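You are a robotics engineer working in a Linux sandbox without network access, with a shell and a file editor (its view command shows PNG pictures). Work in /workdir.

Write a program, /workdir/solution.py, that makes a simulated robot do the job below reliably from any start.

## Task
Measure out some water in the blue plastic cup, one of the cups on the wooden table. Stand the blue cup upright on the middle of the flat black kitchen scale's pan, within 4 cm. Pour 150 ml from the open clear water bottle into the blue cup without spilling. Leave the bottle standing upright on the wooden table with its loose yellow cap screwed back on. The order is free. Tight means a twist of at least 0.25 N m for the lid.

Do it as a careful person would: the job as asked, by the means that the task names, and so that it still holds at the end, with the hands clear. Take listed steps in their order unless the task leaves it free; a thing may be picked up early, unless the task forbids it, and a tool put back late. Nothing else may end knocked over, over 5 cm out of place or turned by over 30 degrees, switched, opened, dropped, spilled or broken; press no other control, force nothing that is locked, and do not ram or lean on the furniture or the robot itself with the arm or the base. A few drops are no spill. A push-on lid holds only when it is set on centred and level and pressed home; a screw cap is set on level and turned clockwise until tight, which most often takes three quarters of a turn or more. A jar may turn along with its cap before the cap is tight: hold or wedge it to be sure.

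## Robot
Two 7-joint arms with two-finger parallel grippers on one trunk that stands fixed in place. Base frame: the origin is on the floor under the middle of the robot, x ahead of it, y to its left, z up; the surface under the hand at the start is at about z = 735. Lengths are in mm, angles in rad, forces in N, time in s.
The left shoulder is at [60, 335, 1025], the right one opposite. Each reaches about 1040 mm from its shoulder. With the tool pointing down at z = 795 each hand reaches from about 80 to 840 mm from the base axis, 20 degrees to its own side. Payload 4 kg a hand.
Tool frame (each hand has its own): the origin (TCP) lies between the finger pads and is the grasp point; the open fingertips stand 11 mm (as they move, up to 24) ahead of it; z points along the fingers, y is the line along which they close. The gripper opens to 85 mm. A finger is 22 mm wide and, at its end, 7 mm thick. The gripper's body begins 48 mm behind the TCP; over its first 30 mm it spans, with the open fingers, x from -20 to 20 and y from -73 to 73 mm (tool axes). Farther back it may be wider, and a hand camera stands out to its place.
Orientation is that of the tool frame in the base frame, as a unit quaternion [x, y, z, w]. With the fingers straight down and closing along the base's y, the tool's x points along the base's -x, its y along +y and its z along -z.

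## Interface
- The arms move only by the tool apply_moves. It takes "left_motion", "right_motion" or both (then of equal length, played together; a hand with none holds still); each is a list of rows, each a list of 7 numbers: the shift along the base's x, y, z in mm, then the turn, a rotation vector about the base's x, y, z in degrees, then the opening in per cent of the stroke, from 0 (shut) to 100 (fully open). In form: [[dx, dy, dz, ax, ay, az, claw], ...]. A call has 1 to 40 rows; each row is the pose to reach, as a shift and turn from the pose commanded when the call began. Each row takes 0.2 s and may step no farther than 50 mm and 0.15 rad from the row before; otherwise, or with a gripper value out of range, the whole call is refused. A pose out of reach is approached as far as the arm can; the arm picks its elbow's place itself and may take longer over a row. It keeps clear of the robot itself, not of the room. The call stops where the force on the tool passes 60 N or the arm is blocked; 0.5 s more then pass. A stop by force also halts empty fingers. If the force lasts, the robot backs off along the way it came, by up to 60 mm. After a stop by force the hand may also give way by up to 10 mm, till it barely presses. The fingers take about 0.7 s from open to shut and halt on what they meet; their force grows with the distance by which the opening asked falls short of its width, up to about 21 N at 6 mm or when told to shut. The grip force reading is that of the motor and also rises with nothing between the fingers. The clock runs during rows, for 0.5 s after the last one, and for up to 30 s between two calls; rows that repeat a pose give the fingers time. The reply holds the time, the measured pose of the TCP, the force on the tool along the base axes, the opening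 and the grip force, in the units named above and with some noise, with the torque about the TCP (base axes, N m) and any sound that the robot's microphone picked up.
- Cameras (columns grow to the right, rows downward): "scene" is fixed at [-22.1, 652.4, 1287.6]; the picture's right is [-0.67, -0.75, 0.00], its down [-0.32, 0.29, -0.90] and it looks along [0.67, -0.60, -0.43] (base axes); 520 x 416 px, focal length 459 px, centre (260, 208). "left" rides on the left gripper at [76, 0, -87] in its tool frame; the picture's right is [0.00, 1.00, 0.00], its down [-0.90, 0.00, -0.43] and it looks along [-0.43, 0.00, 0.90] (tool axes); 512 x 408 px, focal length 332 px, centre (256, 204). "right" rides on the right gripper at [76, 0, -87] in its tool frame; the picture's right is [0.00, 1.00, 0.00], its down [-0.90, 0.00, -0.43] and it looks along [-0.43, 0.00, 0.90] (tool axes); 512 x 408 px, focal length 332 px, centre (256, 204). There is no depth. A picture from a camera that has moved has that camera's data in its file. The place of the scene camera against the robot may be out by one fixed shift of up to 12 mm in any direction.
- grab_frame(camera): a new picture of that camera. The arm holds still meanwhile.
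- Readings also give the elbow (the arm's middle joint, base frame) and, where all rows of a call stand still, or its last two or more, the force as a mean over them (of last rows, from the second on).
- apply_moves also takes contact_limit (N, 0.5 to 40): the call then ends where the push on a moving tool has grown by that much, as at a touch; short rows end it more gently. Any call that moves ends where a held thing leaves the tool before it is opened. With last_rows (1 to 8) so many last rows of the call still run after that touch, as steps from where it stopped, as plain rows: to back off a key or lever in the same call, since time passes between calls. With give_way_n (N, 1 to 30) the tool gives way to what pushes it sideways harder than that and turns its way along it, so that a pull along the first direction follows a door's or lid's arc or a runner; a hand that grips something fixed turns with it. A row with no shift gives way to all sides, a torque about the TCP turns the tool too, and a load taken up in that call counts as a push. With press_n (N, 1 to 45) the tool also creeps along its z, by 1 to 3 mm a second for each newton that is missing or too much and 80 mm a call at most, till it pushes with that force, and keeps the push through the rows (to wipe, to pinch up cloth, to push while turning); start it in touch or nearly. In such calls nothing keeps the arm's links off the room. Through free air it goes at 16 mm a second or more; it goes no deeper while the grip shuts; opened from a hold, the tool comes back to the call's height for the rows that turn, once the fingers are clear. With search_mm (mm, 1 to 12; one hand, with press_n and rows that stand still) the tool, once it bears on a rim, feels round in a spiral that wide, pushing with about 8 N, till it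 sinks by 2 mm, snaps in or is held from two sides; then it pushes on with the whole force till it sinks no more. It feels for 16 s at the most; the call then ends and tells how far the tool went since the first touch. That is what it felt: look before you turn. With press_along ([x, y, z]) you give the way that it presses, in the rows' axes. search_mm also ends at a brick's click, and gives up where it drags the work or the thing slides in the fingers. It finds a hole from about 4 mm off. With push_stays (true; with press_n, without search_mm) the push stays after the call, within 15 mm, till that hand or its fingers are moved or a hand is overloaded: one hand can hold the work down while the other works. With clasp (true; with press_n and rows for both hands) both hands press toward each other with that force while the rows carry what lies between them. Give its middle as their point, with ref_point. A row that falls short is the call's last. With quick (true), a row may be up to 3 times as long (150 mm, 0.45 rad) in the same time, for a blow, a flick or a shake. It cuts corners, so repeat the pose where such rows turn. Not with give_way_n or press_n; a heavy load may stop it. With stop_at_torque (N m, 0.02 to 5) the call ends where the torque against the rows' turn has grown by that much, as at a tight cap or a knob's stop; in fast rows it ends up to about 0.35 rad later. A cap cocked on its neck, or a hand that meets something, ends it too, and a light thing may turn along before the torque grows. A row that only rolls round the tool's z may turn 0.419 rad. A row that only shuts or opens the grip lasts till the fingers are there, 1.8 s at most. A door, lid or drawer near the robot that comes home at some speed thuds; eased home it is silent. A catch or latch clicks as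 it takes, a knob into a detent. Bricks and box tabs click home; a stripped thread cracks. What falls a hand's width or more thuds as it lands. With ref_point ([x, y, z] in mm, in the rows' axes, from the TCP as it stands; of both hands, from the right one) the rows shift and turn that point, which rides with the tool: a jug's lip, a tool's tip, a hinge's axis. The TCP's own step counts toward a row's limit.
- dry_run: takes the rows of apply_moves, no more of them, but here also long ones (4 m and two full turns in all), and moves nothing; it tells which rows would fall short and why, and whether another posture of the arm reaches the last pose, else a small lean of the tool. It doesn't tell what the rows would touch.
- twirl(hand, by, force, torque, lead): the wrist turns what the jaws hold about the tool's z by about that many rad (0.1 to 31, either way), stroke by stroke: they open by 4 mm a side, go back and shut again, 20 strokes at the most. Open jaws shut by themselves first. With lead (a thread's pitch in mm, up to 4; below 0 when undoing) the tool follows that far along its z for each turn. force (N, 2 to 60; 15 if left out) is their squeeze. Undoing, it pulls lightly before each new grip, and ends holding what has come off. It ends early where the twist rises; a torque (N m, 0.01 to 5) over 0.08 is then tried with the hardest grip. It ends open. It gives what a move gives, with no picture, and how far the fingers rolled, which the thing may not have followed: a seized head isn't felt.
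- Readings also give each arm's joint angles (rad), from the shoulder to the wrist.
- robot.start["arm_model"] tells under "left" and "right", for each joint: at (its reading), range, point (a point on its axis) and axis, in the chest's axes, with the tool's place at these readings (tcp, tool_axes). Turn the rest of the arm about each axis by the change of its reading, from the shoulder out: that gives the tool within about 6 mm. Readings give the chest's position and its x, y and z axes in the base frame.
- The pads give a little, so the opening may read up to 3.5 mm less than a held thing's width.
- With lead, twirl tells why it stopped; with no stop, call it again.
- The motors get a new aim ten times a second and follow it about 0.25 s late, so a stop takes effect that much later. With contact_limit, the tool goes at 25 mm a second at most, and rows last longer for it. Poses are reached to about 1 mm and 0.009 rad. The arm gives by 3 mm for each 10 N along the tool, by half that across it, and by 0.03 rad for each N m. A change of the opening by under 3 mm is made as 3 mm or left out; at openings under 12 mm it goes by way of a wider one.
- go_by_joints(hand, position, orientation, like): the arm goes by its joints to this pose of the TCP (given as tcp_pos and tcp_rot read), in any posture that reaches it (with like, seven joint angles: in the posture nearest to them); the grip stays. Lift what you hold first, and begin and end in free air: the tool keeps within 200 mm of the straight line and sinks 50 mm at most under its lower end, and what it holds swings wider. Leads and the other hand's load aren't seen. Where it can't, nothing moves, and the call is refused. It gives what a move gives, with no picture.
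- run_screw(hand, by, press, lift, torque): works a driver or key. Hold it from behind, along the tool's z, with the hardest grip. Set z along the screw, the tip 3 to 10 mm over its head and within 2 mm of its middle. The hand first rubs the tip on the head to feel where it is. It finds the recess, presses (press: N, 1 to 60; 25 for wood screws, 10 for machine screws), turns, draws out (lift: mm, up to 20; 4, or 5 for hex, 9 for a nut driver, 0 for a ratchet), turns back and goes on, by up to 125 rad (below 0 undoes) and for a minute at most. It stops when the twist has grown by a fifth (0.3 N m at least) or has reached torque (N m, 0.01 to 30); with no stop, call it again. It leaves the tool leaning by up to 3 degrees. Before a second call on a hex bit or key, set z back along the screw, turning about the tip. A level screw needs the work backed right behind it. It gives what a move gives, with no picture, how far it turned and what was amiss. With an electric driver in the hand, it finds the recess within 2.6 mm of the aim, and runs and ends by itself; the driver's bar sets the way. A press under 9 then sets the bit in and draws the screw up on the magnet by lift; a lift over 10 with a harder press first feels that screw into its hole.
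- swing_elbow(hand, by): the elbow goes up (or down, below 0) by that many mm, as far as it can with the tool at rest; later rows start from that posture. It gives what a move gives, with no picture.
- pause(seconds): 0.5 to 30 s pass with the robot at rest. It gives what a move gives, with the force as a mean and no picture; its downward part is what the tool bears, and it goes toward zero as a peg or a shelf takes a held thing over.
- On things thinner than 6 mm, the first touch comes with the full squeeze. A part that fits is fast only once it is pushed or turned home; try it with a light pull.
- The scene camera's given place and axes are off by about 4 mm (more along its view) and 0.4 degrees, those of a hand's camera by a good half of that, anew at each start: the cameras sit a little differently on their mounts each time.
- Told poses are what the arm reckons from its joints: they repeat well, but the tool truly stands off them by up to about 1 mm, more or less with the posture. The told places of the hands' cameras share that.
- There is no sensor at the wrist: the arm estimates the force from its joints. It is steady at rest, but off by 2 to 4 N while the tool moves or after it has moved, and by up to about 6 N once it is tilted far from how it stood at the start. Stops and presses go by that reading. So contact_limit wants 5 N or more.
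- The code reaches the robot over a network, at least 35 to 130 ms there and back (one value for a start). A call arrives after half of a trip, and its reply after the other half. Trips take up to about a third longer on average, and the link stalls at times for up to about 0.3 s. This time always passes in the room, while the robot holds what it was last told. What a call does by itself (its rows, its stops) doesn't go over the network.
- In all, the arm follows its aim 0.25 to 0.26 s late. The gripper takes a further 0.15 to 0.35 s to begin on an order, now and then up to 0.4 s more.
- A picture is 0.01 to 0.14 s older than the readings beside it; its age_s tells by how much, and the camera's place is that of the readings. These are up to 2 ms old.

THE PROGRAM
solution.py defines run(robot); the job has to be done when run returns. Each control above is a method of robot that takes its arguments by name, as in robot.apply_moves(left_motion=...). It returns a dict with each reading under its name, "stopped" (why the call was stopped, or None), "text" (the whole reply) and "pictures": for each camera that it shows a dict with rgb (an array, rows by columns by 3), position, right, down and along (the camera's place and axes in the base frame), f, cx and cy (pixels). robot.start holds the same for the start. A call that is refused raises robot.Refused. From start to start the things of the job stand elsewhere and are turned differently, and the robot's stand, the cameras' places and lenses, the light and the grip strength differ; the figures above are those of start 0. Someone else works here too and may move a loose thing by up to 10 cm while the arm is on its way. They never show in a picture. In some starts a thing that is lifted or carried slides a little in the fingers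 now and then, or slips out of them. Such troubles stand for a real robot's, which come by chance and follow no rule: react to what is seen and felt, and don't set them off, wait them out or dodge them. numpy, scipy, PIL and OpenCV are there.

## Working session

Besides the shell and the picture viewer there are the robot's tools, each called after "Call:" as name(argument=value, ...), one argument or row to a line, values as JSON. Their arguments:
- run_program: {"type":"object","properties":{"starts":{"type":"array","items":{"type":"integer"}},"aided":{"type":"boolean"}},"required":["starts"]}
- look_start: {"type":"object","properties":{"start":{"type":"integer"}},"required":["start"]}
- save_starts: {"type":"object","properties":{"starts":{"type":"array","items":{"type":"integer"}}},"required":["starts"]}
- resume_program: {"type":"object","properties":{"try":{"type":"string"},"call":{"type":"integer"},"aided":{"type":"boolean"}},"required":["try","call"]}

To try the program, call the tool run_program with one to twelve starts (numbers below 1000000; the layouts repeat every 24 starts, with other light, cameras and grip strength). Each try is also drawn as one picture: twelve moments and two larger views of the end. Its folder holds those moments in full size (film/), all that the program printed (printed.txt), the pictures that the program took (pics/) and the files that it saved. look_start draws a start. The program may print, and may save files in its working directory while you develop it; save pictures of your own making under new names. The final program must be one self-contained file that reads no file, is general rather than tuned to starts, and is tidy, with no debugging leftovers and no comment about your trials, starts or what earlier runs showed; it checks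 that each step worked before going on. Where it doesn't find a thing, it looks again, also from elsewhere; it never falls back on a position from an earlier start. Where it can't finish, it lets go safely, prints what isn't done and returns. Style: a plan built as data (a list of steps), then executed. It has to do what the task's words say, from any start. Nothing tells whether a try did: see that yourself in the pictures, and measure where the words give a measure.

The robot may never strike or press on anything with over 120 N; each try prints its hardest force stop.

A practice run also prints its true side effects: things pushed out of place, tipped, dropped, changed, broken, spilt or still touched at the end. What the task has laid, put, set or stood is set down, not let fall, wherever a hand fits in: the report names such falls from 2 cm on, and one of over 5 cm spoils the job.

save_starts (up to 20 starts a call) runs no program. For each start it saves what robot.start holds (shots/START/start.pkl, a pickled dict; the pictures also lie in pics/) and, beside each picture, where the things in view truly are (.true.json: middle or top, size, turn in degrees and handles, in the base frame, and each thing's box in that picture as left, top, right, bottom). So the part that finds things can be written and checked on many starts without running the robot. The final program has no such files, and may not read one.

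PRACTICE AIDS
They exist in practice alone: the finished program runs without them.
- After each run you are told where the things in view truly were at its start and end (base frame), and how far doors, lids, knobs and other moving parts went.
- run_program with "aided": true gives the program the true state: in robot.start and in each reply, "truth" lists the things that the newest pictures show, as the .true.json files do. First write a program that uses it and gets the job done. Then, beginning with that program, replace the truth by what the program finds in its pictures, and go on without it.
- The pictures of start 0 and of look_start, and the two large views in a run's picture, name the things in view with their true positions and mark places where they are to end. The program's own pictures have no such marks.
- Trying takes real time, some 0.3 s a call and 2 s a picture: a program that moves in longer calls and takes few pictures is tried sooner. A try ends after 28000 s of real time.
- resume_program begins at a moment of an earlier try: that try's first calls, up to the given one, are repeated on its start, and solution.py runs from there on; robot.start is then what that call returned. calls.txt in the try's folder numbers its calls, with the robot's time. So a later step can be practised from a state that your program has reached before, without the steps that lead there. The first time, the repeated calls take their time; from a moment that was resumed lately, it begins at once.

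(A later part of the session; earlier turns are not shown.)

```bash
cd /workdir/dev; cat p2_see.py; head -c 1500 p2_font.py
```

```text
DIGIT_PITCH = 11.6
TEXT_SIZE = (56, 22)
MOST_GRAMS = 400


class View:
    """A hand camera's picture, with the means to look up places in it."""

    def __init__(self, picture, pos, rot, gap):
        self.rgb = np.asarray(picture["rgb"], np.float32)
        self.eye = np.asarray(picture["position"], float)
        self.axes = np.array([picture[key] for key in ("right", "down", "along")], float)
        self.focal = picture["f"]
        self.middle = np.array([picture["cx"], picture["cy"]]) - 0.5
        self.hand = pos, rot, gap

    def pixels(self, points):
        local = (points - self.eye) @ self.axes.T
        pixels = self.middle + self.focal * local[..., :2] / np.maximum(local[..., 2:], 1.0)
        return np.clip(pixels, -4000, 4000).astype(np.float32)

    def sample(self, image, points):
        """Values of an image at a 2-D array of places; zero outside the picture."""
        return cv2.remap(image, self.pixels(points), None, cv2.INTER_LINEAR)

    @cached_property
    def clear(self):
        """One wherever the hand's own fingers are not in the way."""
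        pos, rot, gap = self.hand
        mask = np.ones(self.rgb.shape[:2], np.float32)
        inner = gap / 2 - 2
        tip = np.interp(gap, [0, 50, 85], [26, 23, 14])
        for side in (-1, 1):
            for half, ys, zs in ((13, (inner, inner + 16), (-35, tip)),
                                 (21, (inner - 4, 76), (-60, tip - 42))):
                box = np.array([[x, side * y, z] for x in (-half, half) for y in ys for z in zs])
                hull = cv2.convexHull(self.pixels(pos + rot.apply(box)).astype(np.int32))
                cv2.fillConvexPoly(mask, hull, 0.0)
        return mask

    @cached_property
    def white(self):
        return self.rgb.min(axis=2)

    @cached_property
    def yellow(self):
        red, green, blue = np.moveaxis(self.rgb, 2, 0)
        return np.maximum(green - blue - 0.5 * np.abs(red - green), 0)

    @cached_property
    def tints(self):
        """Logarithms of red over green and of green over blue."""
        red, green, blue = np.moveaxis(np.log(cv2.GaussianBlur(self.rgb, (0, 0), 0.8) + 10), 2, 0)
        return red - green, green - blue

    @cached_property
    def wood(self):
        """One wherever the picture has the colour of the table."""
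        warm, golden = self.tints
        rough = (warm > 0.08) & (warm < 0.45) & (golden > 0.2) & (golden < 0.7)
        if rough.sum() < 2000:
            return np.zeros_like(warm)
        like = ((np.abs(warm - np.median(warm[rough])) < 0.11)
                & (np.abs(golden - np.median(golden[rough])) < 0.17))
        return (like & (self.rgb[..., 0] > 60)) * self.clear


def grid(middle, z, half, step=1.0):
    """Places on a level square: rows run along x and columns along y."""
    ticks = np.arange(-half, half + step / 2, step)
    xs, ys = np.meshgrid(middle[0] + ticks, middle[1] + ticks, indexing="ij")
    return np.dstack([xs, ys, np.full_like(xs, z)])


def band(inner, outer):
    """Kernel that averages over a ring."""
    size = int(np.ceil(outer))
    distance = np.hypot(*np.mgrid[-size:size + 1, -size:size + 1])
    kernel = ((distance >= inner) & (distance <= outer)).astype(np.float32)
    return kernel / kernel.sum()


def peaks(score, places, least, spacing):
    """Places of the best scores, best first."""
    score, found = score.copy(), []
    while len(found) < 5 and score.max() > least:
        found.append(places[np.unravel_index(score.argmax(), score.shape)])
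        score[np.linalg.norm(places - found[-1], axis=-1) < spacing] = 0
    return found


def fit_ring(view, image, middle, radius, contrast):
    """Refine a bright level ring. Gives its middle, its radius and the share of it seen."""
    spokes = np.array([level(angle) for angle in range(0, 360, 5)])
    steps = np.arange(-8, 8.01, 0.25)
    design = np.column_stack([spokes[:, :2], np.ones(len(spokes))])
    for _ in range(2):
        places = middle + spokes[:, None] * (radius + steps)[None, :, None]
        profile = cv2.GaussianBlur(view.sample(image, places), (9, 1), 2.0)
        ridge = profile[:, 16:-16] - np.maximum(profile[:, :-32], profile[:, 32:])
        offset = steps[16:-16][ridge.argmax(axis=1)]
        seen = (ridge.max(axis=1) > contrast) & (view.sample(view.clear, places).min(axis=1) > 0.5)
        weight = seen.astype(float)
        if seen.sum() < 12:
            return middle, radius, 0.0
        for _ in range(8):
            shift = np.linalg.lstsq(design * weight[:, None], offset * weight, rcond=None)[0]
            miss = np.abs(offset - design @ shift)
            weight = seen / np.sqrt(1 + (miss / 0.6) ** 2)
        middle, radius = middle + at(shift, 0), radius + shift[2]
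    return middle, radius, float(np.mean(seen & (miss < 1.3)))


def find_rings(view, image, near, z, half, radius, contrast):
    """Middles of the bright level rings of one size at one height, clearest first."""
    places = grid(near, z, half + radius + 8)
    chart = cv2.GaussianBlur(view.sample(image, places), (0, 0), 0.7)
    disc = cv2.getStructuringElement(cv2.MORPH_ELLIPSE, (9, 9))
    ridge = np.clip(cv2.morphologyEx(chart, cv2.MORPH_TOPHAT, disc) / (3 * contrast), 0, 1)
    ridge *= view.sample(view.clear, places)
    on, inside, outside = (cv2.filter2D(ridge, -1, band(radius + a, radius + b))
                           for a, b in ((-1.3, 1.3), (-8, -4.5), (4.5, 8)))
    rings = []
    for guess in peaks(on - 0.5 * (inside + outside), places, 0.22, radius):
        middle, size, share = fit_ring(view, image, guess, radius, contrast)
        if share > 0.4 and abs(size - radius) < 1.2 + 0.03 * radius and apart(middle, near) < half:
            rings.append((share, middle[:2]))
    return [middle for _, middle in sorted(rings, key=lambda ring: -ring[0])]


def blueness(view, xy, foot):
    """How much bluer than its white rim a cup's outer wall is; zero where that is not shown."""
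    spokes = np.array([level(angle) for angle in range(0, 360, 6)])
    heights = np.linspace(25, 100, 10)[:, None, None]
    radii = np.interp(heights, [0, CUP_HEIGHT], [CUP_FOOT_RADIUS, RIM_RADIUS]) - 2
    wall = at(xy, foot) + spokes * radii + UP * heights
    rim = at(xy, foot + RIM_HEIGHT) + spokes[None] * RIM_RADIUS
    sight = view.eye - wall
    at_rim = wall + sight * (foot + CUP_HEIGHT - wall[..., 2:]) / sight[..., 2:]
    shown = ((np.linalg.norm(at_rim[..., :2] - xy, axis=-1) > CUP_RADIUS + 4)
             & ((sight * spokes).sum(axis=-1) > 0.6 * np.linalg.norm(sight[..., :2], axis=-1))
             & (view.sample(view.clear, wall) > 0.9))
    if shown.sum() < 25:
        return 0.0
    golden = view.tints[1]
    return float(np.median(view.sample(golden, rim)) - np.percentile(view.sample(golden, wall)[shown], 30))


def find_cups(view, near, half, foot=TABLE):
    rims = find_rings(view, view.white, near, foot + RIM_HEIGHT, half, RIM_RADIUS, 7.0)
    return [Cup(xy, blueness(view, xy, foot)) for xy in rims]


def find_neck(view, near, half):
    """Where the open bottle stands, by the yellow ring on its neck."""
    rings = find_rings(view, view.yellow, near, TABLE + RING_HEIGHT, half, RING_RADIUS, 7.0)
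    return rings[0] if rings else None


def find_cap(view, near, half, foot=TABLE):
    """The middle of the yellow cap, lying level at this height."""
    warm, golden = view.tints
    pitch = 0.5 if half < 160 else 1.0
    places = grid(near, foot + CAP_HEIGHT / 2, half + 40, pitch)
    chart = view.sample(golden - np.abs(warm), places)
    clear = view.sample(view.clear, places)
    found = []
    for threshold in (0.2, 0.27, 0.34, 0.42, 0.55):
        mask = cv2.morphologyEx((chart > threshold).astype(np.uint8), cv2.MORPH_OPEN, np.ones((5, 5)))
        for outline in cv2.findContours(mask, cv2.RETR_EXTERNAL, cv2.CHAIN_APPROX_NONE)[0]:
            area = cv2.contourArea(outline) * pitch ** 2
            if not 600 < area < 1600:
                continue
            (column, row), sides, _ = cv2.fitEllipse(outline)
            middle = places[0, 0, :2] + pitch * np.array([row, column])
            narrow, wide = pitch * np.sort(sides)
            slope = apart(view.eye, middle) / (view.eye[2] - foot)
            misfit = abs(narrow - 2 * CAP_RADIUS) + abs(wide - 2 * CAP_RADIUS - CAP_HEIGHT * slope)
            if misfit > 9 or area < 0.95 * np.pi / 4 * narrow * wide or apart(middle, near) > half:
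                continue
            core = chart[np.linalg.norm(places[..., :2] - middle, axis=-1) < 0.5 * CAP_RADIUS]
            if core.mean() > 0.17 and clear[outline[:, 0, 1], outline[:, 0, 0]].min() > 0.5:
                found.append((misfit, middle))
    return min(found, key=lambda cap: cap[0])[1] if found else None


def standardised(rows):
    rows = rows - rows.mean(axis=-1, keepdims=True)
    return rows / (np.linalg.norm(rows, axis=-1, keepdims=True) + 1e-6)


@lru_cache(maxsize=None)
def text_templates():
    """The display for each weight, sharp and blurred, at two pixels to the millimetre."""
    lines = [line.split("|")[:-1] for line in FONT.strip("\n").split("\n")]
    glyphs = {char: np.array([[" .+#".index(dot) / 3 for dot in line[i]] for line in lines], np.float32)
              for i, char in enumerate("0123456789g")}
    width, height = 2 * TEXT_SIZE[0], 2 * TEXT_SIZE[1]
    templates = []
    for grams in range(MOST_GRAMS):
        digits = str(grams)
        zoom = 2 * (0.935 if len(digits) == 3 else 1.0)
        left = -((len(digits) + 0.5) * DIGIT_PITCH + 12.7) / 2
        starts = [i * DIGIT_PITCH - 0.2 for i in range(len(digits))] + [(len(digits) + 0.5) * DIGIT_PITCH]
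        text = np.zeros((height, width), np.float32)
        for char, start in zip(digits + "g", starts):
            warp = np.array([[zoom, 0, (left + start + 0.5) * zoom + width / 2 - 0.5],
                             [0, zoom, -9.5 * zoom + height / 2 - 0.5]])
            text += cv2.warpAffine(glyphs[char], warp, (width, height))
        templates.append([cv2.GaussianBlur(text, (0, 0), blur).ravel() for blur in (0.6, 1.6, 2.6)])
    return standardised(np.array(templates))


def read_panel(view, xy, heading):
    """Read the scale's display that lies about here, its text upright toward the heading."""
    width, height = 2 * TEXT_SIZE[0], 2 * TEXT_SIZE[1]
    across = (np.arange(width + 24) - (width + 23) / 2)[None, :, None] / 2
    down = (np.arange(height + 24) - (height + 23) / 2)[:, None, None] / 2
    green = view.sample(view.rgb, at(xy, PAN + 1) + across * level(heading - 90) - down * level(heading))[..., 1]
    ink = 1 - green / (cv2.morphologyEx(green, cv2.MORPH_CLOSE, np.ones((13, 13))) + 1)
    shifts = [(row, column) for row in range(-2, 3) for column in range(-2, 3)]
    cuts = np.array([ink[12 + r:12 + r + height, 12 + c:12 + c + width].ravel() for r, c in shifts])
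    templates = text_templates()
    match = (templates.reshape(-1, width * height) @ standardised(cuts).T).reshape(MOST_GRAMS, -1, len(shifts))
    grams, _, best = np.unravel_index(match.argmax(), match.shape)
    row, column = shifts[best]
    moved = (column * level(heading - 90) - row * level(heading))[:2] / 2
    return Panel(xy + moved, heading, int(grams), float(match.max()))


def find_panel(view, near, half):
    """The scale's display: a bright oblong of the right size that shows a weight."""
    places = grid(near, PAN + 1, half + 40)
    chart = view.sample(view.white, places)
    tried, best = [], None
    for threshold in range(70, 250, 12):
        for outline in cv2.findContours((chart > threshold).astype(np.uint8), cv2.RETR_LIST,
                                        cv2.CHAIN_APPROX_NONE)[0]:
            if not 130 < len(outline) < 260:
                continue
            outline = cv2.convexHull(outline)
            short, long = sorted(cv2.minAreaRect(outline)[1])
            if abs(long + 1 - PANEL_SIZE[0]) > 4 or abs(short + 1 - PANEL_SIZE[1]) > 3.5:
                continue
            moments = cv2.moments(outline)
            xy = places[0, 0, :2] + np.array([moments["m01"], moments["m10"]]) / moments["m00"]
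            if sum(apart(xy, other) < 5 for other in tried) >= 4:
                continue
            tried.append(xy)
            slant = np.degrees(np.arctan2(2 * moments["mu11"], moments["mu20"] - moments["mu02"])) / 2
            for heading in (-slant, 180 - slant):
                panel = read_panel(view, xy, heading)
                if panel.match > 0.75 and (best is None or panel.match > best.match):
                    best = panel
    return best


def pan_middle(panel):
    return panel.xy + turn(UP, panel.heading).apply(at(PANEL_TO_PAN, 0))[:2]


# ---------------------------------------------------------------- seeing

Cup = namedtuple("Cup", "xy blueness")
Panel = namedtuple("Panel", "xy heading grams match")

# The scale's digits and its "g", one character to the millimetre.
FONT = """
    .++.    |    ..+     |   .+++.    |   ..++.    |      ...   |  ...+++++  |    .++.    | .++++++++  |   ..++.    |    .++.    |            |
  .#####+   |  .+###.    | .#######.  |  +######.  |     .###.  | .########  |  .######.  | #########+ | .+######.  |  +#####+.  |            |
 .###..##+  | .#####.    | +##+++###  | +###++###. |     ####.  | +##+....   |  ###++###  | .++++.+##+ | +##+..###. | +###..##+  |            |
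 +##   +##  | +#.+##.    | ##+   +##  | ##+   .##. |    +####.  | +##        | +##.  .+.  |       .##. | ##+   .##. | ###   .##. |            |
 ##+   .##. |    .##.    | ..    +##. |       .##. |   +#++##.  | +##        | ##+        |       ##+  | ##+   .##. | ##+    ##+ |   +##+..+#.|
.##.   .##. |    .##.    |       +##  |       +##  |  .##  ##.  | +##..+.    |.##.  .     |      +##   | +##.  +##  | ##.    ##+ |  ###+.+###+|
.##.    ##+ |    .##.    |      .##+  |     .+##.  |  +#.  ##.  | +#######.  |.##++###+   |     .##.   |  +##++##.  | ##+   .##+ | .##+   +##.|
.##.    ##+ |    .##.    |     +###   |    +####   | .#+   ##.  | +###++###. |.####++###  |     ###    |  +######   | +##+..###+ | +##    .##.|
.##.    ##+ |    .##.    |    +###.   |    .++##+  | ##.  .##.  |  ..   .##+ |.###.  +##. |    .##. 
```

```bash
cd /workdir/dev; cat p3_hand.py
```

```text
# ---------------------------------------------------------------- moving

def glide(start, goal, step=40.0, swing=7.0):
    """Poses of a straight move that starts and ends gently, at most so many mm and degrees apart."""
    shift, twist = goal[0] - start[0], (goal[1] * start[1].inv()).as_rotvec()
    rows = 1.5 * max(np.linalg.norm(shift) / step, np.degrees(np.linalg.norm(twist)) / swing)
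    share = np.linspace(0, 1, max(int(np.ceil(rows)), 1) + 1)[1:]
    return [(start[0] + part * shift, Rotation.from_rotvec(part * twist) * start[1])
            for part in share ** 2 * (3 - 2 * share)]


def route(poses, step=40.0, swing=7.0):
    return [pose for start, goal in zip(poses, poses[1:]) for pose in glide(start, goal, step, swing)]


class Link:
    """The robot with its newest readings."""

    def __init__(self, robot):
        self.robot, self.readings = robot, robot.start

    def call(self, control, **arguments):
        try:
            reply = getattr(self.robot, control)(**arguments)
        except self.robot.Refused as refusal:
            raise Trouble(f"{control} was refused: {refusal}") from refusal
        if "left_tcp_pos" in reply:
            self.readings = reply
        return reply


class Hand:
    """One arm with its gripper and its camera."""

    def __init__(self, link, name):
        self.link, self.name = link, name
        self.opening = FULL_OPENING
        self.rest = None  # the pose in which what it holds would stand on something

    @property
    def pos(self):
        return np.array(self.link.readings[f"{self.name}_tcp_pos"], float)

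    @property
    def rot(self):
        return Rotation.from_quat(self.link.readings[f"{self.name}_tcp_rot"])

    @property
    def pose(self):
        return self.pos, self.rot

    @property
    def gap(self):
        return self.link.readings[f"{self.name}_finger_gap"]

    def holds(self, widths):
        return self.opening == 0 and widths[0] < self.gap < widths[1]

    def posts(self):
        return [(x, y, z + radius, radius) for x, y, z, radius in hand_balls(*self.pose, self.gap)]

    def look(self):
        picture = self.link.call("grab_frame", camera=self.name)["pictures"][self.name]
        return View(picture, *self.pose, self.gap)

    def play(self, poses, **options):
        """Run through poses, one to a row. Tells why the robot stopped, if it did."""
        claw = 100 * self.opening / FULL_OPENING
        for first in range(0, len(poses), 40):
            here, undo = self.pos, self.rot.inv()
            rows = [[*(pos - here), *(rot * undo).as_rotvec(degrees=True), claw]
                    for pos, rot in poses[first:first + 40]]
            options[f"{self.name}_motion"] = np.array(rows).tolist()
            stopped = self.link.call("apply_moves", **options)["stopped"]
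            if stopped:
                return stopped
        return None

    def follow(self, poses, slack=8.0):
        stopped = self.play(poses)
        if stopped:
            raise Trouble(stopped)
        if np.linalg.norm(self.pos - poses[-1][0]) > slack:
            raise Trouble(f"the {self.name} hand fell short of its aim")

    def move(self, pos, rot=None, step=40.0, slack=8.0):
        self.follow(glide(self.pose, (pos, self.rot if rot is None else rot), step), slack)

    def travel(self, pos, rot, posts, slack=8.0):
        """Move to a pose by the lowest way that keeps the hand off the posts."""
        def least_room(poses):
            return min(room(*pose, self.opening, posts) for pose in poses)

        wanted = min(30.0, least_room([self.pose, (pos, rot)]) - 2)
        ways = [[self.pose, (pos, rot)]]
        for z in (max(self.pos[2], pos[2]), TABLE + 290, TABLE + 350):
            ways.append([self.pose, (at(self.pos, max(z, self.pos[2])), self.rot),
                         (at(pos, max(z, pos[2])), rot), (pos, rot)])
        routes = [route(way) for way in ways]
        self.follow(max(routes, key=lambda poses: min(least_room(poses), wanted)), slack)

    def grip(self, opening):
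        self.opening = opening
        self.play([self.pose] * 2)

    def lower(self, z):
        """Go down slowly to a height, or until something bears. Tells whether it did."""
        start = self.pos
        rows = int(np.ceil(max(start[2] - z, 1) / 4))
        poses = [(at(start, height), self.rot) for height in np.linspace(start[2], z, rows + 1)[1:]]
        return self.play(poses, contact_limit=6) is not None

    def take_posture(self, pos, rot, joints):
        self.link.call("go_by_joints", hand=self.name, position=list(pos),
                       orientation=rot.as_quat().tolist(), like=joints)
        if np.linalg.norm(self.pos - pos) > 20:
            raise Trouble(f"the {self.name} arm did not reach its working posture")
```

```bash
cd /workdir/dev; cat p4_job.py
```

```text
# ---------------------------------------------------------------- what is known of the scene

LOOKOUT_Z = TABLE + 390
SIDE_STEP = np.array([330.0, 230.0, 1170.0])
POSTURES = {
    "right": ((500.0, -220.0, 1080.0), aim(50, 55), [-1.39, 0.68, -1.69, 2.09, 0.08, 0.37, 0.77]),
    "left": ((500.0, 120.0, 1130.0), aim(-20, 30), [0.45, 0.2, 0.0, 1.6, 0.0, 0.8, 0.0]),
}
RIGHT_PARK = np.array([520.0, -320.0, LOOKOUT_Z]), aim(45, 30)
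# Hand, x, y, heading and lean. Those after the first few serve only while something is missing.
LOOKOUTS = [
    ("left", 500, 120, -20, 30), ("right", 520, -320, 45, 30), ("left", 620, 130, -5, 45),
    ("left", 560, -30, -30, 35), ("left", 720, 60, 0, 50), ("left", 700, 230, -40, 45),
    ("left", 560, 250, 5, 40), ("left", 420, 40, -35, 25), ("right", 480, -240, 60, 50),
    ("right", 560, -320, 20, 45)]
USUAL_LOOKOUTS = 4
TABLE_MAP = grid((650, -100), TABLE, 400, 5.0)


class Job:
    """The two hands and what they have found out."""

    def __init__(self, robot):
        self.link = Link(robot)
        self.left, self.right = Hand(self.link, "left"), Hand(self.link, "right")
        self.cup = self.bottle = self.cap = self.panel = None
        self.other_cups = []
        self.bare = np.zeros(TABLE_MAP.shape[:2], bool)
        self.watch_pose = None
        self.empty_grams = None
        self.poured = 0
        self.tilt = None

    @property
    def pan(self):
        return pan_middle(self.panel)

    def ground(self, xy):
        return PAN if apart(xy, self.pan) < 85 else TABLE

    def posts(self, cup=True, bottle=True):
        """The tall things on the table, each as x, y, top, radius."""
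        posts = [(*xy, TABLE + CUP_HEIGHT, CUP_RADIUS) for xy in self.other_cups]
        if cup and self.cup is not None:
            posts.append((*self.cup, PAN + CUP_HEIGHT, CUP_RADIUS))
        if bottle and self.bottle is not None:
            posts += [(*self.bottle, TABLE + 165, BOTTLE_RADIUS), (*self.bottle, TABLE + BOTTLE_HEIGHT + 4, 18)]
        return posts

    def spot_cup(self, view, near, half=150):
        for foot in sorted((TABLE, PAN), key=lambda z: z != self.ground(near)):
            found = [cup.xy for cup in find_cups(view, near, half, foot) if self.ground(cup.xy) == foot
                     and all(apart(cup.xy, other) > 45 for other in self.other_cups)]
            if found:
                return min(found, key=lambda xy: apart(xy, near))
        return None


def hardship(hand, poses, gap, posts):
    """How badly poses suit an arm: by its reach and by the room that is left round the hand."""
    return (max(strain(hand, *pose) for pose in poses)
            + 2 * max(25 - min(room(*pose, gap, posts) for pose in poses), 0))


def overlook(place, swing=0.0):
    """A high pose from which the left camera has a place in the middle of its picture."""
    heading = bearing("left", place) + swing
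    poses = []
    for lean in (40, 35, 45, 30, 50, 55, 60, 65):
        rot = aim(heading, lean)
        eye, sight = rot.apply(CAMERA_PLACE), rot.apply(CAMERA_SIGHT)
        poses.append((place + sight * (LOOKOUT_Z + eye[2] - place[2]) / sight[2] - eye, rot))
    return min(poses, key=lambda pose: strain("left", *pose))


def reset_left_arm(job, xy):
    """Raise the left hand and bring its arm back to the posture with the elbow up, facing a place."""
    left = job.left
    left.opening = FULL_OPENING
    if left.pos[2] < LOOKOUT_Z - 20:
        left.move(at(left.pos, LOOKOUT_Z), aim(bearing("left", left.pos), 40), slack=100)
    joints = [-np.radians(bearing("left", xy)), 0.2, 0.0, 1.7, 0.0, 0.7, 0.0]
    left.take_posture(*overlook(at(xy, TABLE + CUP_HEIGHT)), joints)


def seek(job, what, find, near, z):
    """Look for a thing with the left camera: about its last place, and then all over the table."""
    job.left.opening = FULL_OPENING
    poses = [overlook(at(near, z), swing) for swing in (0, 40, -40)]
    poses += [(at((x, y), LOOKOUT_Z), aim(heading, lean)) for name, x, y, heading, lean in LOOKOUTS if name == "left"]
    for tries, pose in enumerate(poses):
        job.left.travel(*pose, job.posts(), slack=60)
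        found = find(job.left.look(), near, 150 if tries < 3 else 400)
        if found is not None:
            return found
    raise Trouble(f"the {what} is nowhere to be seen")


def close_in(hand, stages, place, locate):
    """Approach a thing stage by stage, each given as an offset from its place and a turn.

    Gives the place last seen and whether the hand has arrived. It backs off if the thing has moved.
    """
    for index, (offset, rot) in enumerate(stages):
        hand.move(at(place, 0) + offset, rot, step=25)
        seen = locate(place)
        if seen is None or apart(seen, place) > 12:
            back = [(at(place, 0) + offset, rot) for offset, rot in stages[:index][::-1]]
            if back:
                hand.follow(route([hand.pose] + back, step=25))
            if seen is None:
                raise Trouble("the thing was lost from sight on the way in")
            return seen, False
        place = seen
    return place, True


# ---------------------------------------------------------------- getting ready

def raise_hands(job):
    if job.left.pos[1] > SIDE_STEP[1] + 60 or job.left.pos[0] > SIDE_STEP[0]:
        job.left.move(SIDE_STEP)
    for hand in (job.right, job.left):
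        hand.take_posture(*POSTURES[hand.name])


def survey(job):
    """Find the cups, the bottle, the cap and the scale, and map the bare wood."""
    cups, best = [], {}

    def keep(name, value, flaw):
        if value is not None and (name not in best or flaw(value) < best[name][0]):
            best[name] = flaw(value), value

    for count, (name, x, y, heading, lean) in enumerate(LOOKOUTS, 1):
        hand = getattr(job, name)
        hand.move(at((x, y), LOOKOUT_Z), aim(heading, lean), slack=60)
        view = hand.look()
        middle = view.eye[:2] + 0.5 * view.axes[2, :2] * (view.eye[2] - TABLE) / -view.axes[2, 2]
        job.bare |= view.sample(view.wood, TABLE_MAP) > 0.5
        keep("bottle", find_neck(view, middle, 400), lambda xy: apart(xy, view.eye))
        keep("cap", find_cap(view, middle, 400), lambda xy: apart(xy, view.eye))
        keep("panel", find_panel(view, middle, 400), lambda panel: -panel.match)
        for cup in find_cups(view, middle, 480):
            same = [old for old in cups if apart(old.xy, cup.xy) < 45]
            cups = [old for old in cups if apart(old.xy, cup.xy) >= 45]
            cups.append(Cup(cup.xy, max(each.blueness for each in same + [cup])))
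        cups.sort(key=lambda cup: -cup.blueness)
        if count >= USUAL_LOOKOUTS and len(best) == 3 and cups and cups[0].blueness > 0.15:
            job.cup, job.other_cups = cups[0].xy, [cup.xy for cup in cups[1:]]
            job.bottle, job.cap, job.panel = (best[name][1] for name in ("bottle", "cap", "panel"))
            job.right.move(*RIGHT_PARK)
            return
    raise Trouble("not all the things of the job are to be seen")


# ---------------------------------------------------------------- the cup

CUP_GAPS = (3.0, 16.0)
CUP_OPENING = 38.0
CUP_LIFT = 35.0
# Poses for reading the scale: TCP from the pan's middle, heading and lean.
WATCH_POSES = [((-165, 75, 207), -30, 65), ((-120, 125, 215), -55, 65), ((-190, 55, 270), -15, 60),
               ((-135, 70, 275), -35, 55), ((-200, 130, 220), -35, 75)]


def cup_stages(heading, lean, foot):
    """The way in to a pinch of the rim's right side: one finger inside the cup and one outside."""
    rot = turn(level(heading), WALL_SLANT) * aim(heading, lean)
    depth = np.interp(lean, [20, 45, 70], [8, 4, -6])
    pinch = 46.5 * level(heading - 90) + (foot + CUP_HEIGHT - depth) * UP
    return [(pinch - back * rot.apply(UP) + up * UP, rot) for back, up in ((50, 70), (15, 32), (0, 0))]


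def plan_cup(job):
    """The lean of the hand and its headings at the cup and at the pan."""
    posts = job.posts(cup=False)

    def best_heading(xy, lean, liked, swings):
        options = []
        for swing in swings:
            heading = bearing("left", xy) + liked + swing
            poses = [(at(xy, 0) + offset, rot) for offset, rot in cup_stages(heading, lean, job.ground(xy))[1:]]
            options.append((hardship("left", poses, CUP_OPENING, posts) + 0.1 * abs(swing), heading))
        return min(options)

    plans = []
    for lean in range(20, 71, 5):
        taking = best_heading(job.cup, lean, 10, (-10, 0, 10, 20))
        standing = best_heading(job.pan, lean, 0, (-20, -10, 0, 10, 20, 30))
        plans.append((taking[0] + standing[0] + 0.1 * lean, lean, taking[1], standing[1]))
    return min(plans)[1:]


def take_cup(job):
    left = job.left
    if job.cup_lost:
        let_go_left(job)
        job.cup = seek(job, "blue cup", job.spot_cup, job.cup, TABLE + CUP_HEIGHT)
    job.cup_lost = True
    for _ in range(4):
        lean, heading, pan_heading = plan_cup(job)
        stages = cup_stages(heading, lean, job.ground(job.cup))
        left.opening = CUP_OPENING
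        left.travel(at(job.cup, 0) + stages[0][0], stages[0][1], job.posts(), slack=40)
        job.cup, arrived = close_in(left, stages, job.cup, lambda near: job.spot_cup(left.look(), near))
        if arrived:
            break
    else:
        raise Trouble("the blue cup does not stay in one place")
    left.grip(0)
    left.rest = left.pose
    job.cup_stages = cup_stages(pan_heading, lean, PAN)
    if left.holds(CUP_GAPS):
        left.move(at(left.pos, job.cup_stages[-1][0][2] + CUP_LIFT - (PAN - TABLE)), step=15)
        left.look()
    if not left.holds(CUP_GAPS):
        raise Trouble("the fingers do not hold the cup")


def stand_cup(job):
    left = job.left
    (far, rot), (near, _), (down, _) = job.cup_stages
    height = left.pos[2]
    via = detour(job.cup, job.pan, job.posts(cup=False), CUP_RADIUS + 20)
    halfway = glide(left.pose, (at(job.pan + down[:2], height), rot), 1e6, 1e6)
    midrot = Rotation.from_rotvec((rot * left.rot.inv()).as_rotvec() / 2) * left.rot
    grip = (left.pos[:2] - job.cup + down[:2]) / 2
    left.follow(route([left.pose, (at(via + grip, height), midrot), (at(job.pan + down[:2], height), rot)], step=25))
    job.cup = job.pan
    left.look()
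    if not left.holds(CUP_GAPS):
        raise Trouble("the cup has left the fingers")
    left.lower(down[2] - 0.5)
    left.grip(CUP_OPENING)
    left.rest = None
    left.follow(route([left.pose] + [(at(job.pan, 0) + offset, rot) for offset in (near, far)], step=25))


def find_watch_pose(job):
    """Put the left camera where it reads the display well and sees the cup."""
    job.left.opening = FULL_OPENING
    readings = []
    for offset, heading, lean in WATCH_POSES:
        pose = at(job.pan, PAN) + offset, aim(heading, lean)
        job.left.travel(*pose, job.posts(), slack=20)
        panel = find_panel(job.left.look(), job.panel.xy, 130)
        if panel is not None:
            readings.append((panel.match, pose, panel))
            if panel.match > GOOD_MATCH:
                break
    if not readings:
        raise Trouble("the scale's display cannot be read")
    _, job.watch_pose, job.panel = max(readings, key=lambda reading: reading[0])
    job.left.travel(*job.watch_pose, job.posts(), slack=20)


def check_cup(job):
    cup = job.spot_cup(job.left.look(), job.pan)
    if cup is None:
        raise Trouble("the blue cup is not seen on the scale")
    job.cup = cup
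    if apart(cup, job.pan) > 22:
        raise Trouble("the blue cup stands too far from the middle of the pan")


def weigh(job):
    """The weight on the display as seen from the watch pose, or None."""
    view = job.left.look()
    panel = read_panel(view, job.panel.xy, job.panel.heading)
    if panel.match < job.panel.match - 0.04:
        panel = find_panel(view, job.panel.xy, 40) or panel
    return panel.grams if panel.match > job.panel.match - 0.08 else None


def settled_weight(job):
    """Weigh until the display stands still."""
    last = None
    for tries in range(8):
        grams = weigh(job)
        if grams is not None and last is not None and abs(grams - last) <= 1:
            return grams
        last = grams
        if grams is None and tries % 2:
            find_watch_pose(job)
        job.link.call("pause", seconds=0.5)
    raise Trouble("the scale shows no steady weight")


def weigh_empty_cup(job):
    find_watch_pose(job)
    check_cup(job)
    job.empty_grams = settled_weight(job) - job.poured


# ---------------------------------------------------------------- the bottle

GOOD_MATCH = 0.94
BOTTLE_GAPS = (50.0, 70.0)
GRIP_HEIGHT = 80.0
BOTTLE_LEAN = 70.0
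BOTTLE_LIFT = 60.0
POUR_HEADING = 5.0
DRY_TILT, MOST_TILT = 45.0, 112.0


def bottle_stages(heading):
    """The way in to a grip round the bottle's body."""
    return [((TABLE + GRIP_HEIGHT + up) * UP - back * level(heading), aim(heading, BOTTLE_LEAN))
            for back, up in ((120, 170), (120, 90), (110, 25), (60, 10), (2, 0))]


def bottle_heading(job, xy):
    """The right hand's heading for a bottle that stands here, and how badly it suits."""
    options = []
    for heading in range(-20, 106, 5):
        poses = [(at(xy, 0) + offset, rot) for offset, rot in bottle_stages(heading)[2:]]
        swing = heading - bearing("right", xy)
        options.append((hardship("right", poses, FULL_OPENING, job.posts(bottle=False))
                        + 0.1 * abs(swing) + max(-10 - swing, 0), heading))
    return min(options)[::-1]


def take_bottle(job):
    left, right = job.left, job.right
    let_go_right(job)
    reset_left_arm(job, job.bottle)
    job.bottle = seek(job, "bottle", find_neck, job.bottle, TABLE + RING_HEIGHT)
    for _ in range(4):
        stages = bottle_stages(bottle_heading(job, job.bottle)[0])
        right.travel(at(job.bottle, 0) + stages[0][0], stages[0][1], job.posts(), slack=40)
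        job.bottle, arrived = close_in(right, stages, job.bottle, lambda near: find_neck(left.look(), near, 150))
        if arrived:
            break
    else:
        raise Trouble("the bottle does not stay in one place")
    right.grip(0)
    right.rest = right.pose
    job.bare |= np.linalg.norm(TABLE_MAP[..., :2] - job.bottle, axis=-1) < BOTTLE_RADIUS + 8
    if right.holds(BOTTLE_GAPS):
        right.move(right.pos + BOTTLE_LIFT * UP, step=15)
    if not right.holds(BOTTLE_GAPS):
        raise Trouble("the fingers do not hold the bottle")


def carry_bottle(job, pos, rot):
    right = job.right
    via = detour(right.pos, pos, job.posts(bottle=False), BOTTLE_RADIUS + 25)
    midrot = Rotation.from_rotvec((rot * right.rot.inv()).as_rotvec() / 2) * right.rot
    try:
        right.follow(route([right.pose, (at(via, (right.pos[2] + pos[2]) / 2), midrot), (pos, rot)], step=25, swing=5))
    finally:
        job.bottle = right.pos[:2]


def pour_pose(cup, tilt):
    """The right hand's pose at a tilt: the lip low over the cup, the bottle clear of its rim."""
    ahead, across = level(POUR_HEADING), level(POUR_HEADING + 90)
    sine, cosine = np.sin(np.radians(tilt)), np.cos(np.radians(tilt))
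    lip = np.interp(tilt, [0, DRY_TILT, 90], [-115, -24, -20])
    depths = np.linspace(0, BOTTLE_HEIGHT, 72)
    bulges = np.interp(depths, BOTTLE_DEPTHS, BOTTLE_RADII) - MOUTH_RADIUS
    floors = np.where(lip - depths * sine + bulges * cosine > -62, PAN + CUP_HEIGHT + 16, TABLE + BOTTLE_LIFT)
    lip_z = max((floors + depths * cosine + bulges * sine).max(), PAN + CUP_HEIGHT + 32)
    axis, side = sine * across + cosine * UP, cosine * across - sine * UP
    pos = (at(cup, lip_z) + lip * across - 7 * ahead
           - MOUTH_RADIUS * side - (BOTTLE_HEIGHT - GRIP_HEIGHT) * axis)
    return pos, turn(ahead, -tilt) * aim(POUR_HEADING, BOTTLE_LEAN)


def tilt_to(job, tilt, step=3.0):
    rows = max(int(np.ceil(abs(tilt - job.tilt) / step)), 1)
    tilts = np.linspace(job.tilt, tilt, rows + 1)[1:]
    job.tilt = tilt
    job.right.follow([pour_pose(job.cup, each) for each in tilts])


def trickle(job, first_step):
    """Tilt the bottle by the display until the water on its way will make up the weight."""
    grams, flow, clock = job.empty_grams + job.poured, 0.0, job.link.readings["t"]
    period, running = 1.0, False
    while True:
        missing = job.empty_grams + WANTED_G - grams
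        if missing <= flow * (period / 2 + 0.6):
            return
        running |= flow > 1.5
        wanted = np.clip(missing / 3, 3, 14)
        step = np.clip(0.12 * (wanted - flow) + flow * period / 22, -1.5, 1.5) if running else first_step
        if job.tilt + step > MOST_TILT:
            raise Trouble("the bottle has run dry")
        tilt_to(job, job.tilt + step)
        reading, now = weigh(job), job.link.readings["t"]
        print(f"      tilt {job.tilt:.1f} g {reading} flow {flow:.1f}")
        if reading is None or not grams - 6 < reading < grams + 50:
            return
        period = now - clock
        flow = max(reading - grams, 0) / period
        grams, clock = reading, now


def pour(job):
    if job.poured >= WANTED_G - SHORTFALL_G:
        return
    carry_bottle(job, *pour_pose(job.cup, 0))
    job.tilt = 0.0
    job.left.travel(*job.watch_pose, job.posts(bottle=False), slack=20)
    job.poured = settled_weight(job) - job.empty_grams
    check_cup(job)
    tilt, first_step = DRY_TILT, 2.5
    for _ in range(8):
        tilt_to(job, tilt)
        try:
            trickle(job, first_step)
        finally:
            tilt, first_step = job.tilt - 2.5, 0.7
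            tilt_to(job, job.tilt - 12, step=6)
        job.poured = settled_weight(job) - job.empty_grams
        print(f"{job.poured} g of water are in the cup")
        if job.poured >= WANTED_G - SHORTFALL_G:
            tilt_to(job, 0.0)
            job.tilt = None
            return
    raise Trouble("the cup is still short of water")


def capping_place(job):
    """Bare wood on which both hands have room to work on the bottle."""
    bare = cv2.morphologyEx(job.bare.astype(np.uint8), cv2.MORPH_CLOSE, np.ones((2, 2)))
    clearance = 5.0 * cv2.distanceTransform(np.pad(bare, 1), cv2.DIST_L2, 5)[1:-1, 1:-1]

    def distance(xy):
        return np.linalg.norm(TABLE_MAP[..., :2] - np.asarray(xy)[:2], axis=-1)

    cost = (0.1 * distance(job.pan) + 10 * np.maximum(50 - clearance, 0)
            + 3 * np.maximum(distance(SHOULDER["left"]) - 625, 0) + np.maximum(150 - distance(job.cap), 0))
    for cup in job.other_cups + [job.cup]:
        cost += 2 * np.maximum(150 - distance(cup), 0)
    places = TABLE_MAP[..., :2].reshape(-1, 2)
    options = [(cost.flat[index] + bottle_heading(job, places[index])[1], index)
               for index in np.argsort(cost, axis=None)[:200:20]]
    return places[min(options)[1]]


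def stand_bottle(job):
    left, right = job.left, job.right
    place = capping_place(job)
    left.travel(*overlook(at(place, TABLE + RING_HEIGHT)), job.posts(), slack=60)
    offset, rot = bottle_stages(bottle_heading(job, place)[0])[-1]
    carry_bottle(job, at(place, BOTTLE_LIFT) + offset, rot)
    right.rest = at(place, 0) + offset, rot
    if not (right.lower(offset[2] - 12) and right.holds(BOTTLE_GAPS)):
        raise Trouble("the bottle did not come to stand on the table")
    right.grip(BOTTLE_GAPS[1] + 4)
    right.grip(0)
    right.rest = right.pose
    neck = find_neck(left.look(), place, 30)
    if neck is not None:
        job.bottle = neck
    if not right.holds(BOTTLE_GAPS):
        raise Trouble("the fingers do not hold the bottle")


# ---------------------------------------------------------------- the cap

CAP_GAPS = (26.0, 37.0)
CAP_OPENING = 60.0
CAP_GRIP = 25.0
CAP_SIGHT = 87.0
SEATED_Z = TABLE + BOTTLE_HEIGHT + 19


def cap_stages(heading):
    return [(z * UP, aim(heading, 0)) for z in
            (TABLE + 160, TABLE + CAP_HEIGHT / 2 + CAP_SIGHT, TABLE + 55, TABLE + CAP_GRIP)]


def take_cap(job):
    left = job.left
    let_go_left(job)
    reset_left_arm(job, job.cap)
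    job.cap = seek(job, "cap", find_cap, job.cap, TABLE)
    posts = job.posts() + job.right.posts()
    for _ in range(4):
        def cost(swing):
            poses = [(at(job.cap, 0) + offset, rot) for offset, rot in cap_stages(bearing("left", job.cap) + swing)]
            return hardship("left", poses, CAP_OPENING, posts) + 0.02 * abs(swing)

        stages = cap_stages(bearing("left", job.cap) + min(range(-135, 136, 15), key=cost))
        left.opening = CAP_OPENING
        left.travel(at(job.cap, 0) + stages[0][0], stages[0][1], posts)
        job.cap, arrived = close_in(left, stages, job.cap, lambda near: find_cap(left.look(), near, 140))
        if arrived:
            break
    else:
        raise Trouble("the cap does not stay in one place")
    job.cap_in_hand = left.rot.inv().apply(at(job.cap - left.pos[:2], 0))
    left.grip(0)
    left.rest = left.pose
    if left.holds(CAP_GAPS):
        left.move(at(left.pos, TABLE + RING_HEIGHT + CAP_SIGHT), step=25)
    if not left.holds(CAP_GAPS):
        raise Trouble("the fingers do not hold the cap")


def seat_cap(job):
    """Sight the neck from opposite sides, which cancels the camera's own error, and set the cap on."""
    left = job.left
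    ahead = bearing("left", job.bottle)
    above = at(job.bottle, TABLE + RING_HEIGHT + CAP_SIGHT)
    sightings = []
    for swing in (0, -90, 0, 90):
        left.move(above, aim(ahead + swing, 0))
        if swing:
            sightings.append(find_neck(left.look(), job.bottle, 30))
    if any(sighting is None for sighting in sightings):
        raise Trouble("the bottle's neck is not seen from above")
    job.bottle = np.mean(sightings, axis=0)
    camera_error = left.rot.inv().apply(at(sightings[1] - job.bottle, 0))
    rot = aim(ahead + 45, 0)
    print("      neck", job.bottle, "camera", camera_error, "in hand", job.cap_in_hand)
    cap_offset = rot.apply([job.cap_in_hand[0] - camera_error[0], 0, 0])
    left.move(at(job.bottle, SEATED_Z + 18) - cap_offset, rot)
    left.move(at(job.bottle, SEATED_Z + 14) - cap_offset, rot)
    if not (left.lower(SEATED_Z - 10) and left.holds(CAP_GAPS)):
        raise Trouble("the cap did not meet the neck")
    if left.pos[2] > SEATED_Z + 3:
        left.play([left.pose] * 3, press_n=8, search_mm=5)


def tighten_cap(job):
    left = job.left
    reply = job.link.call("twirl", hand="left", by=12, force=15, torque=CAP_TORQUE, lead=3.0)
    left.opening, left.rest = CAP_OPENING, None
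    if "torque" not in (reply["stopped"] or ""):
        raise Trouble("the cap did not come tight")


# ---------------------------------------------------------------- letting go

def put_back(hand):
    """Set what a hand holds down at its resting pose."""
    pos, rot = hand.rest
    if apart(hand.pos, pos) > 5:
        hand.move(at(pos, hand.pos[2]), rot, step=20)
    if hand.pos[2] > pos[2] + 3:
        hand.lower(pos[2] - 1)


def let_go_left(job):
    left = job.left
    if left.rest is not None and left.holds((CUP_GAPS[0], CAP_GAPS[1])):
        put_back(left)
    left.rest = None
    if left.opening < CUP_OPENING:
        left.grip(min(left.gap + 30, FULL_OPENING))
    if left.pos[2] < SEATED_Z + 50:
        left.move(at(left.pos - 40 * left.rot.apply(UP), SEATED_Z + 60), step=25, slack=80)


def let_go_right(job):
    right = job.right
    if right.rest is None:
        return
    if right.holds(BOTTLE_GAPS):
        if job.tilt is not None:
            tilt_to(job, 0.0)
        if apart(right.pos, right.rest[0]) > 5:
            carry_bottle(job, right.rest[0] + BOTTLE_LIFT * UP, right.rest[1])
        put_back(right)
    job.tilt = right.rest = None
    right.grip(FULL_OPENING)
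    back = -at(right.rot.apply(UP), 0)
    right.follow(route([right.pose] + [(right.pos + away * back + up * UP, right.rot)
                                       for away, up in ((70, 12), (115, 60), (125, 190))], step=25), slack=60)


def clear_hands(job):
    let_go_left(job)
    let_go_right(job)
    job.right.travel(*RIGHT_PARK, job.posts(), slack=60)


def check_result(job):
    top = TABLE + BOTTLE_HEIGHT + 3.5 - CAP_HEIGHT
    cap = seek(job, "cap", lambda view, near, half: find_cap(view, near, 25, top), job.bottle, top)
    find_watch_pose(job)
    check_cup(job)
    job.poured = settled_weight(job) - job.empty_grams
    print(f"The cap is on the bottle and the cup holds {job.poured} g of water.")
    job.left.travel(*overlook(at(job.pan, PAN)), job.posts(), slack=60)


# ---------------------------------------------------------------- the plan

Step = namedtuple("Step", "name action fallback")

PLAN = [
    Step("raise the hands", raise_hands, raise_hands),
    Step("find the things", survey, survey),
    Step("pick up the blue cup", take_cup, take_cup),
    Step("stand the cup on the scale", stand_cup, take_cup),
    Step("weigh the empty cup", weigh_empty_cup, take_cup),
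    Step("pick up the bottle", take_bottle, take_bottle),
    Step("pour the water", pour, take_bottle),
    Step("stand the bottle on the table", stand_bottle, take_bottle),
    Step("pick up the cap", take_cap, take_cap),
    Step("set the cap on the bottle", seat_cap, take_cap),
    Step("screw the cap tight", tighten_cap, take_cap),
    Step("take the hands away", clear_hands, clear_hands),
    Step("check the result", check_result, check_result),
]
MOST_SETBACKS = 3


def run(robot):
    job = Job(robot)
    job.cup_lost = False
    actions = [step.action for step in PLAN]
    setbacks = [0] * len(PLAN)
    index = 0
    while index < len(PLAN):
        step = PLAN[index]
        try:
            print("==", step.name)
            step.action(job)
            index += 1
        except Trouble as trouble:
            print(f"Could not {step.name}: {trouble}")
            setbacks[index] += 1
            if setbacks[index] > MOST_SETBACKS:
                break
            index = actions.index(step.fallback)
    if index < len(PLAN):
        for let_go in (let_go_left, let_go_right):
            try:
                let_go(job)
            except Trouble as trouble:
                print(f"Could not let go: {trouble}")
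        print("Not done: " + "; ".join(step.name for step in PLAN[index:]))
```

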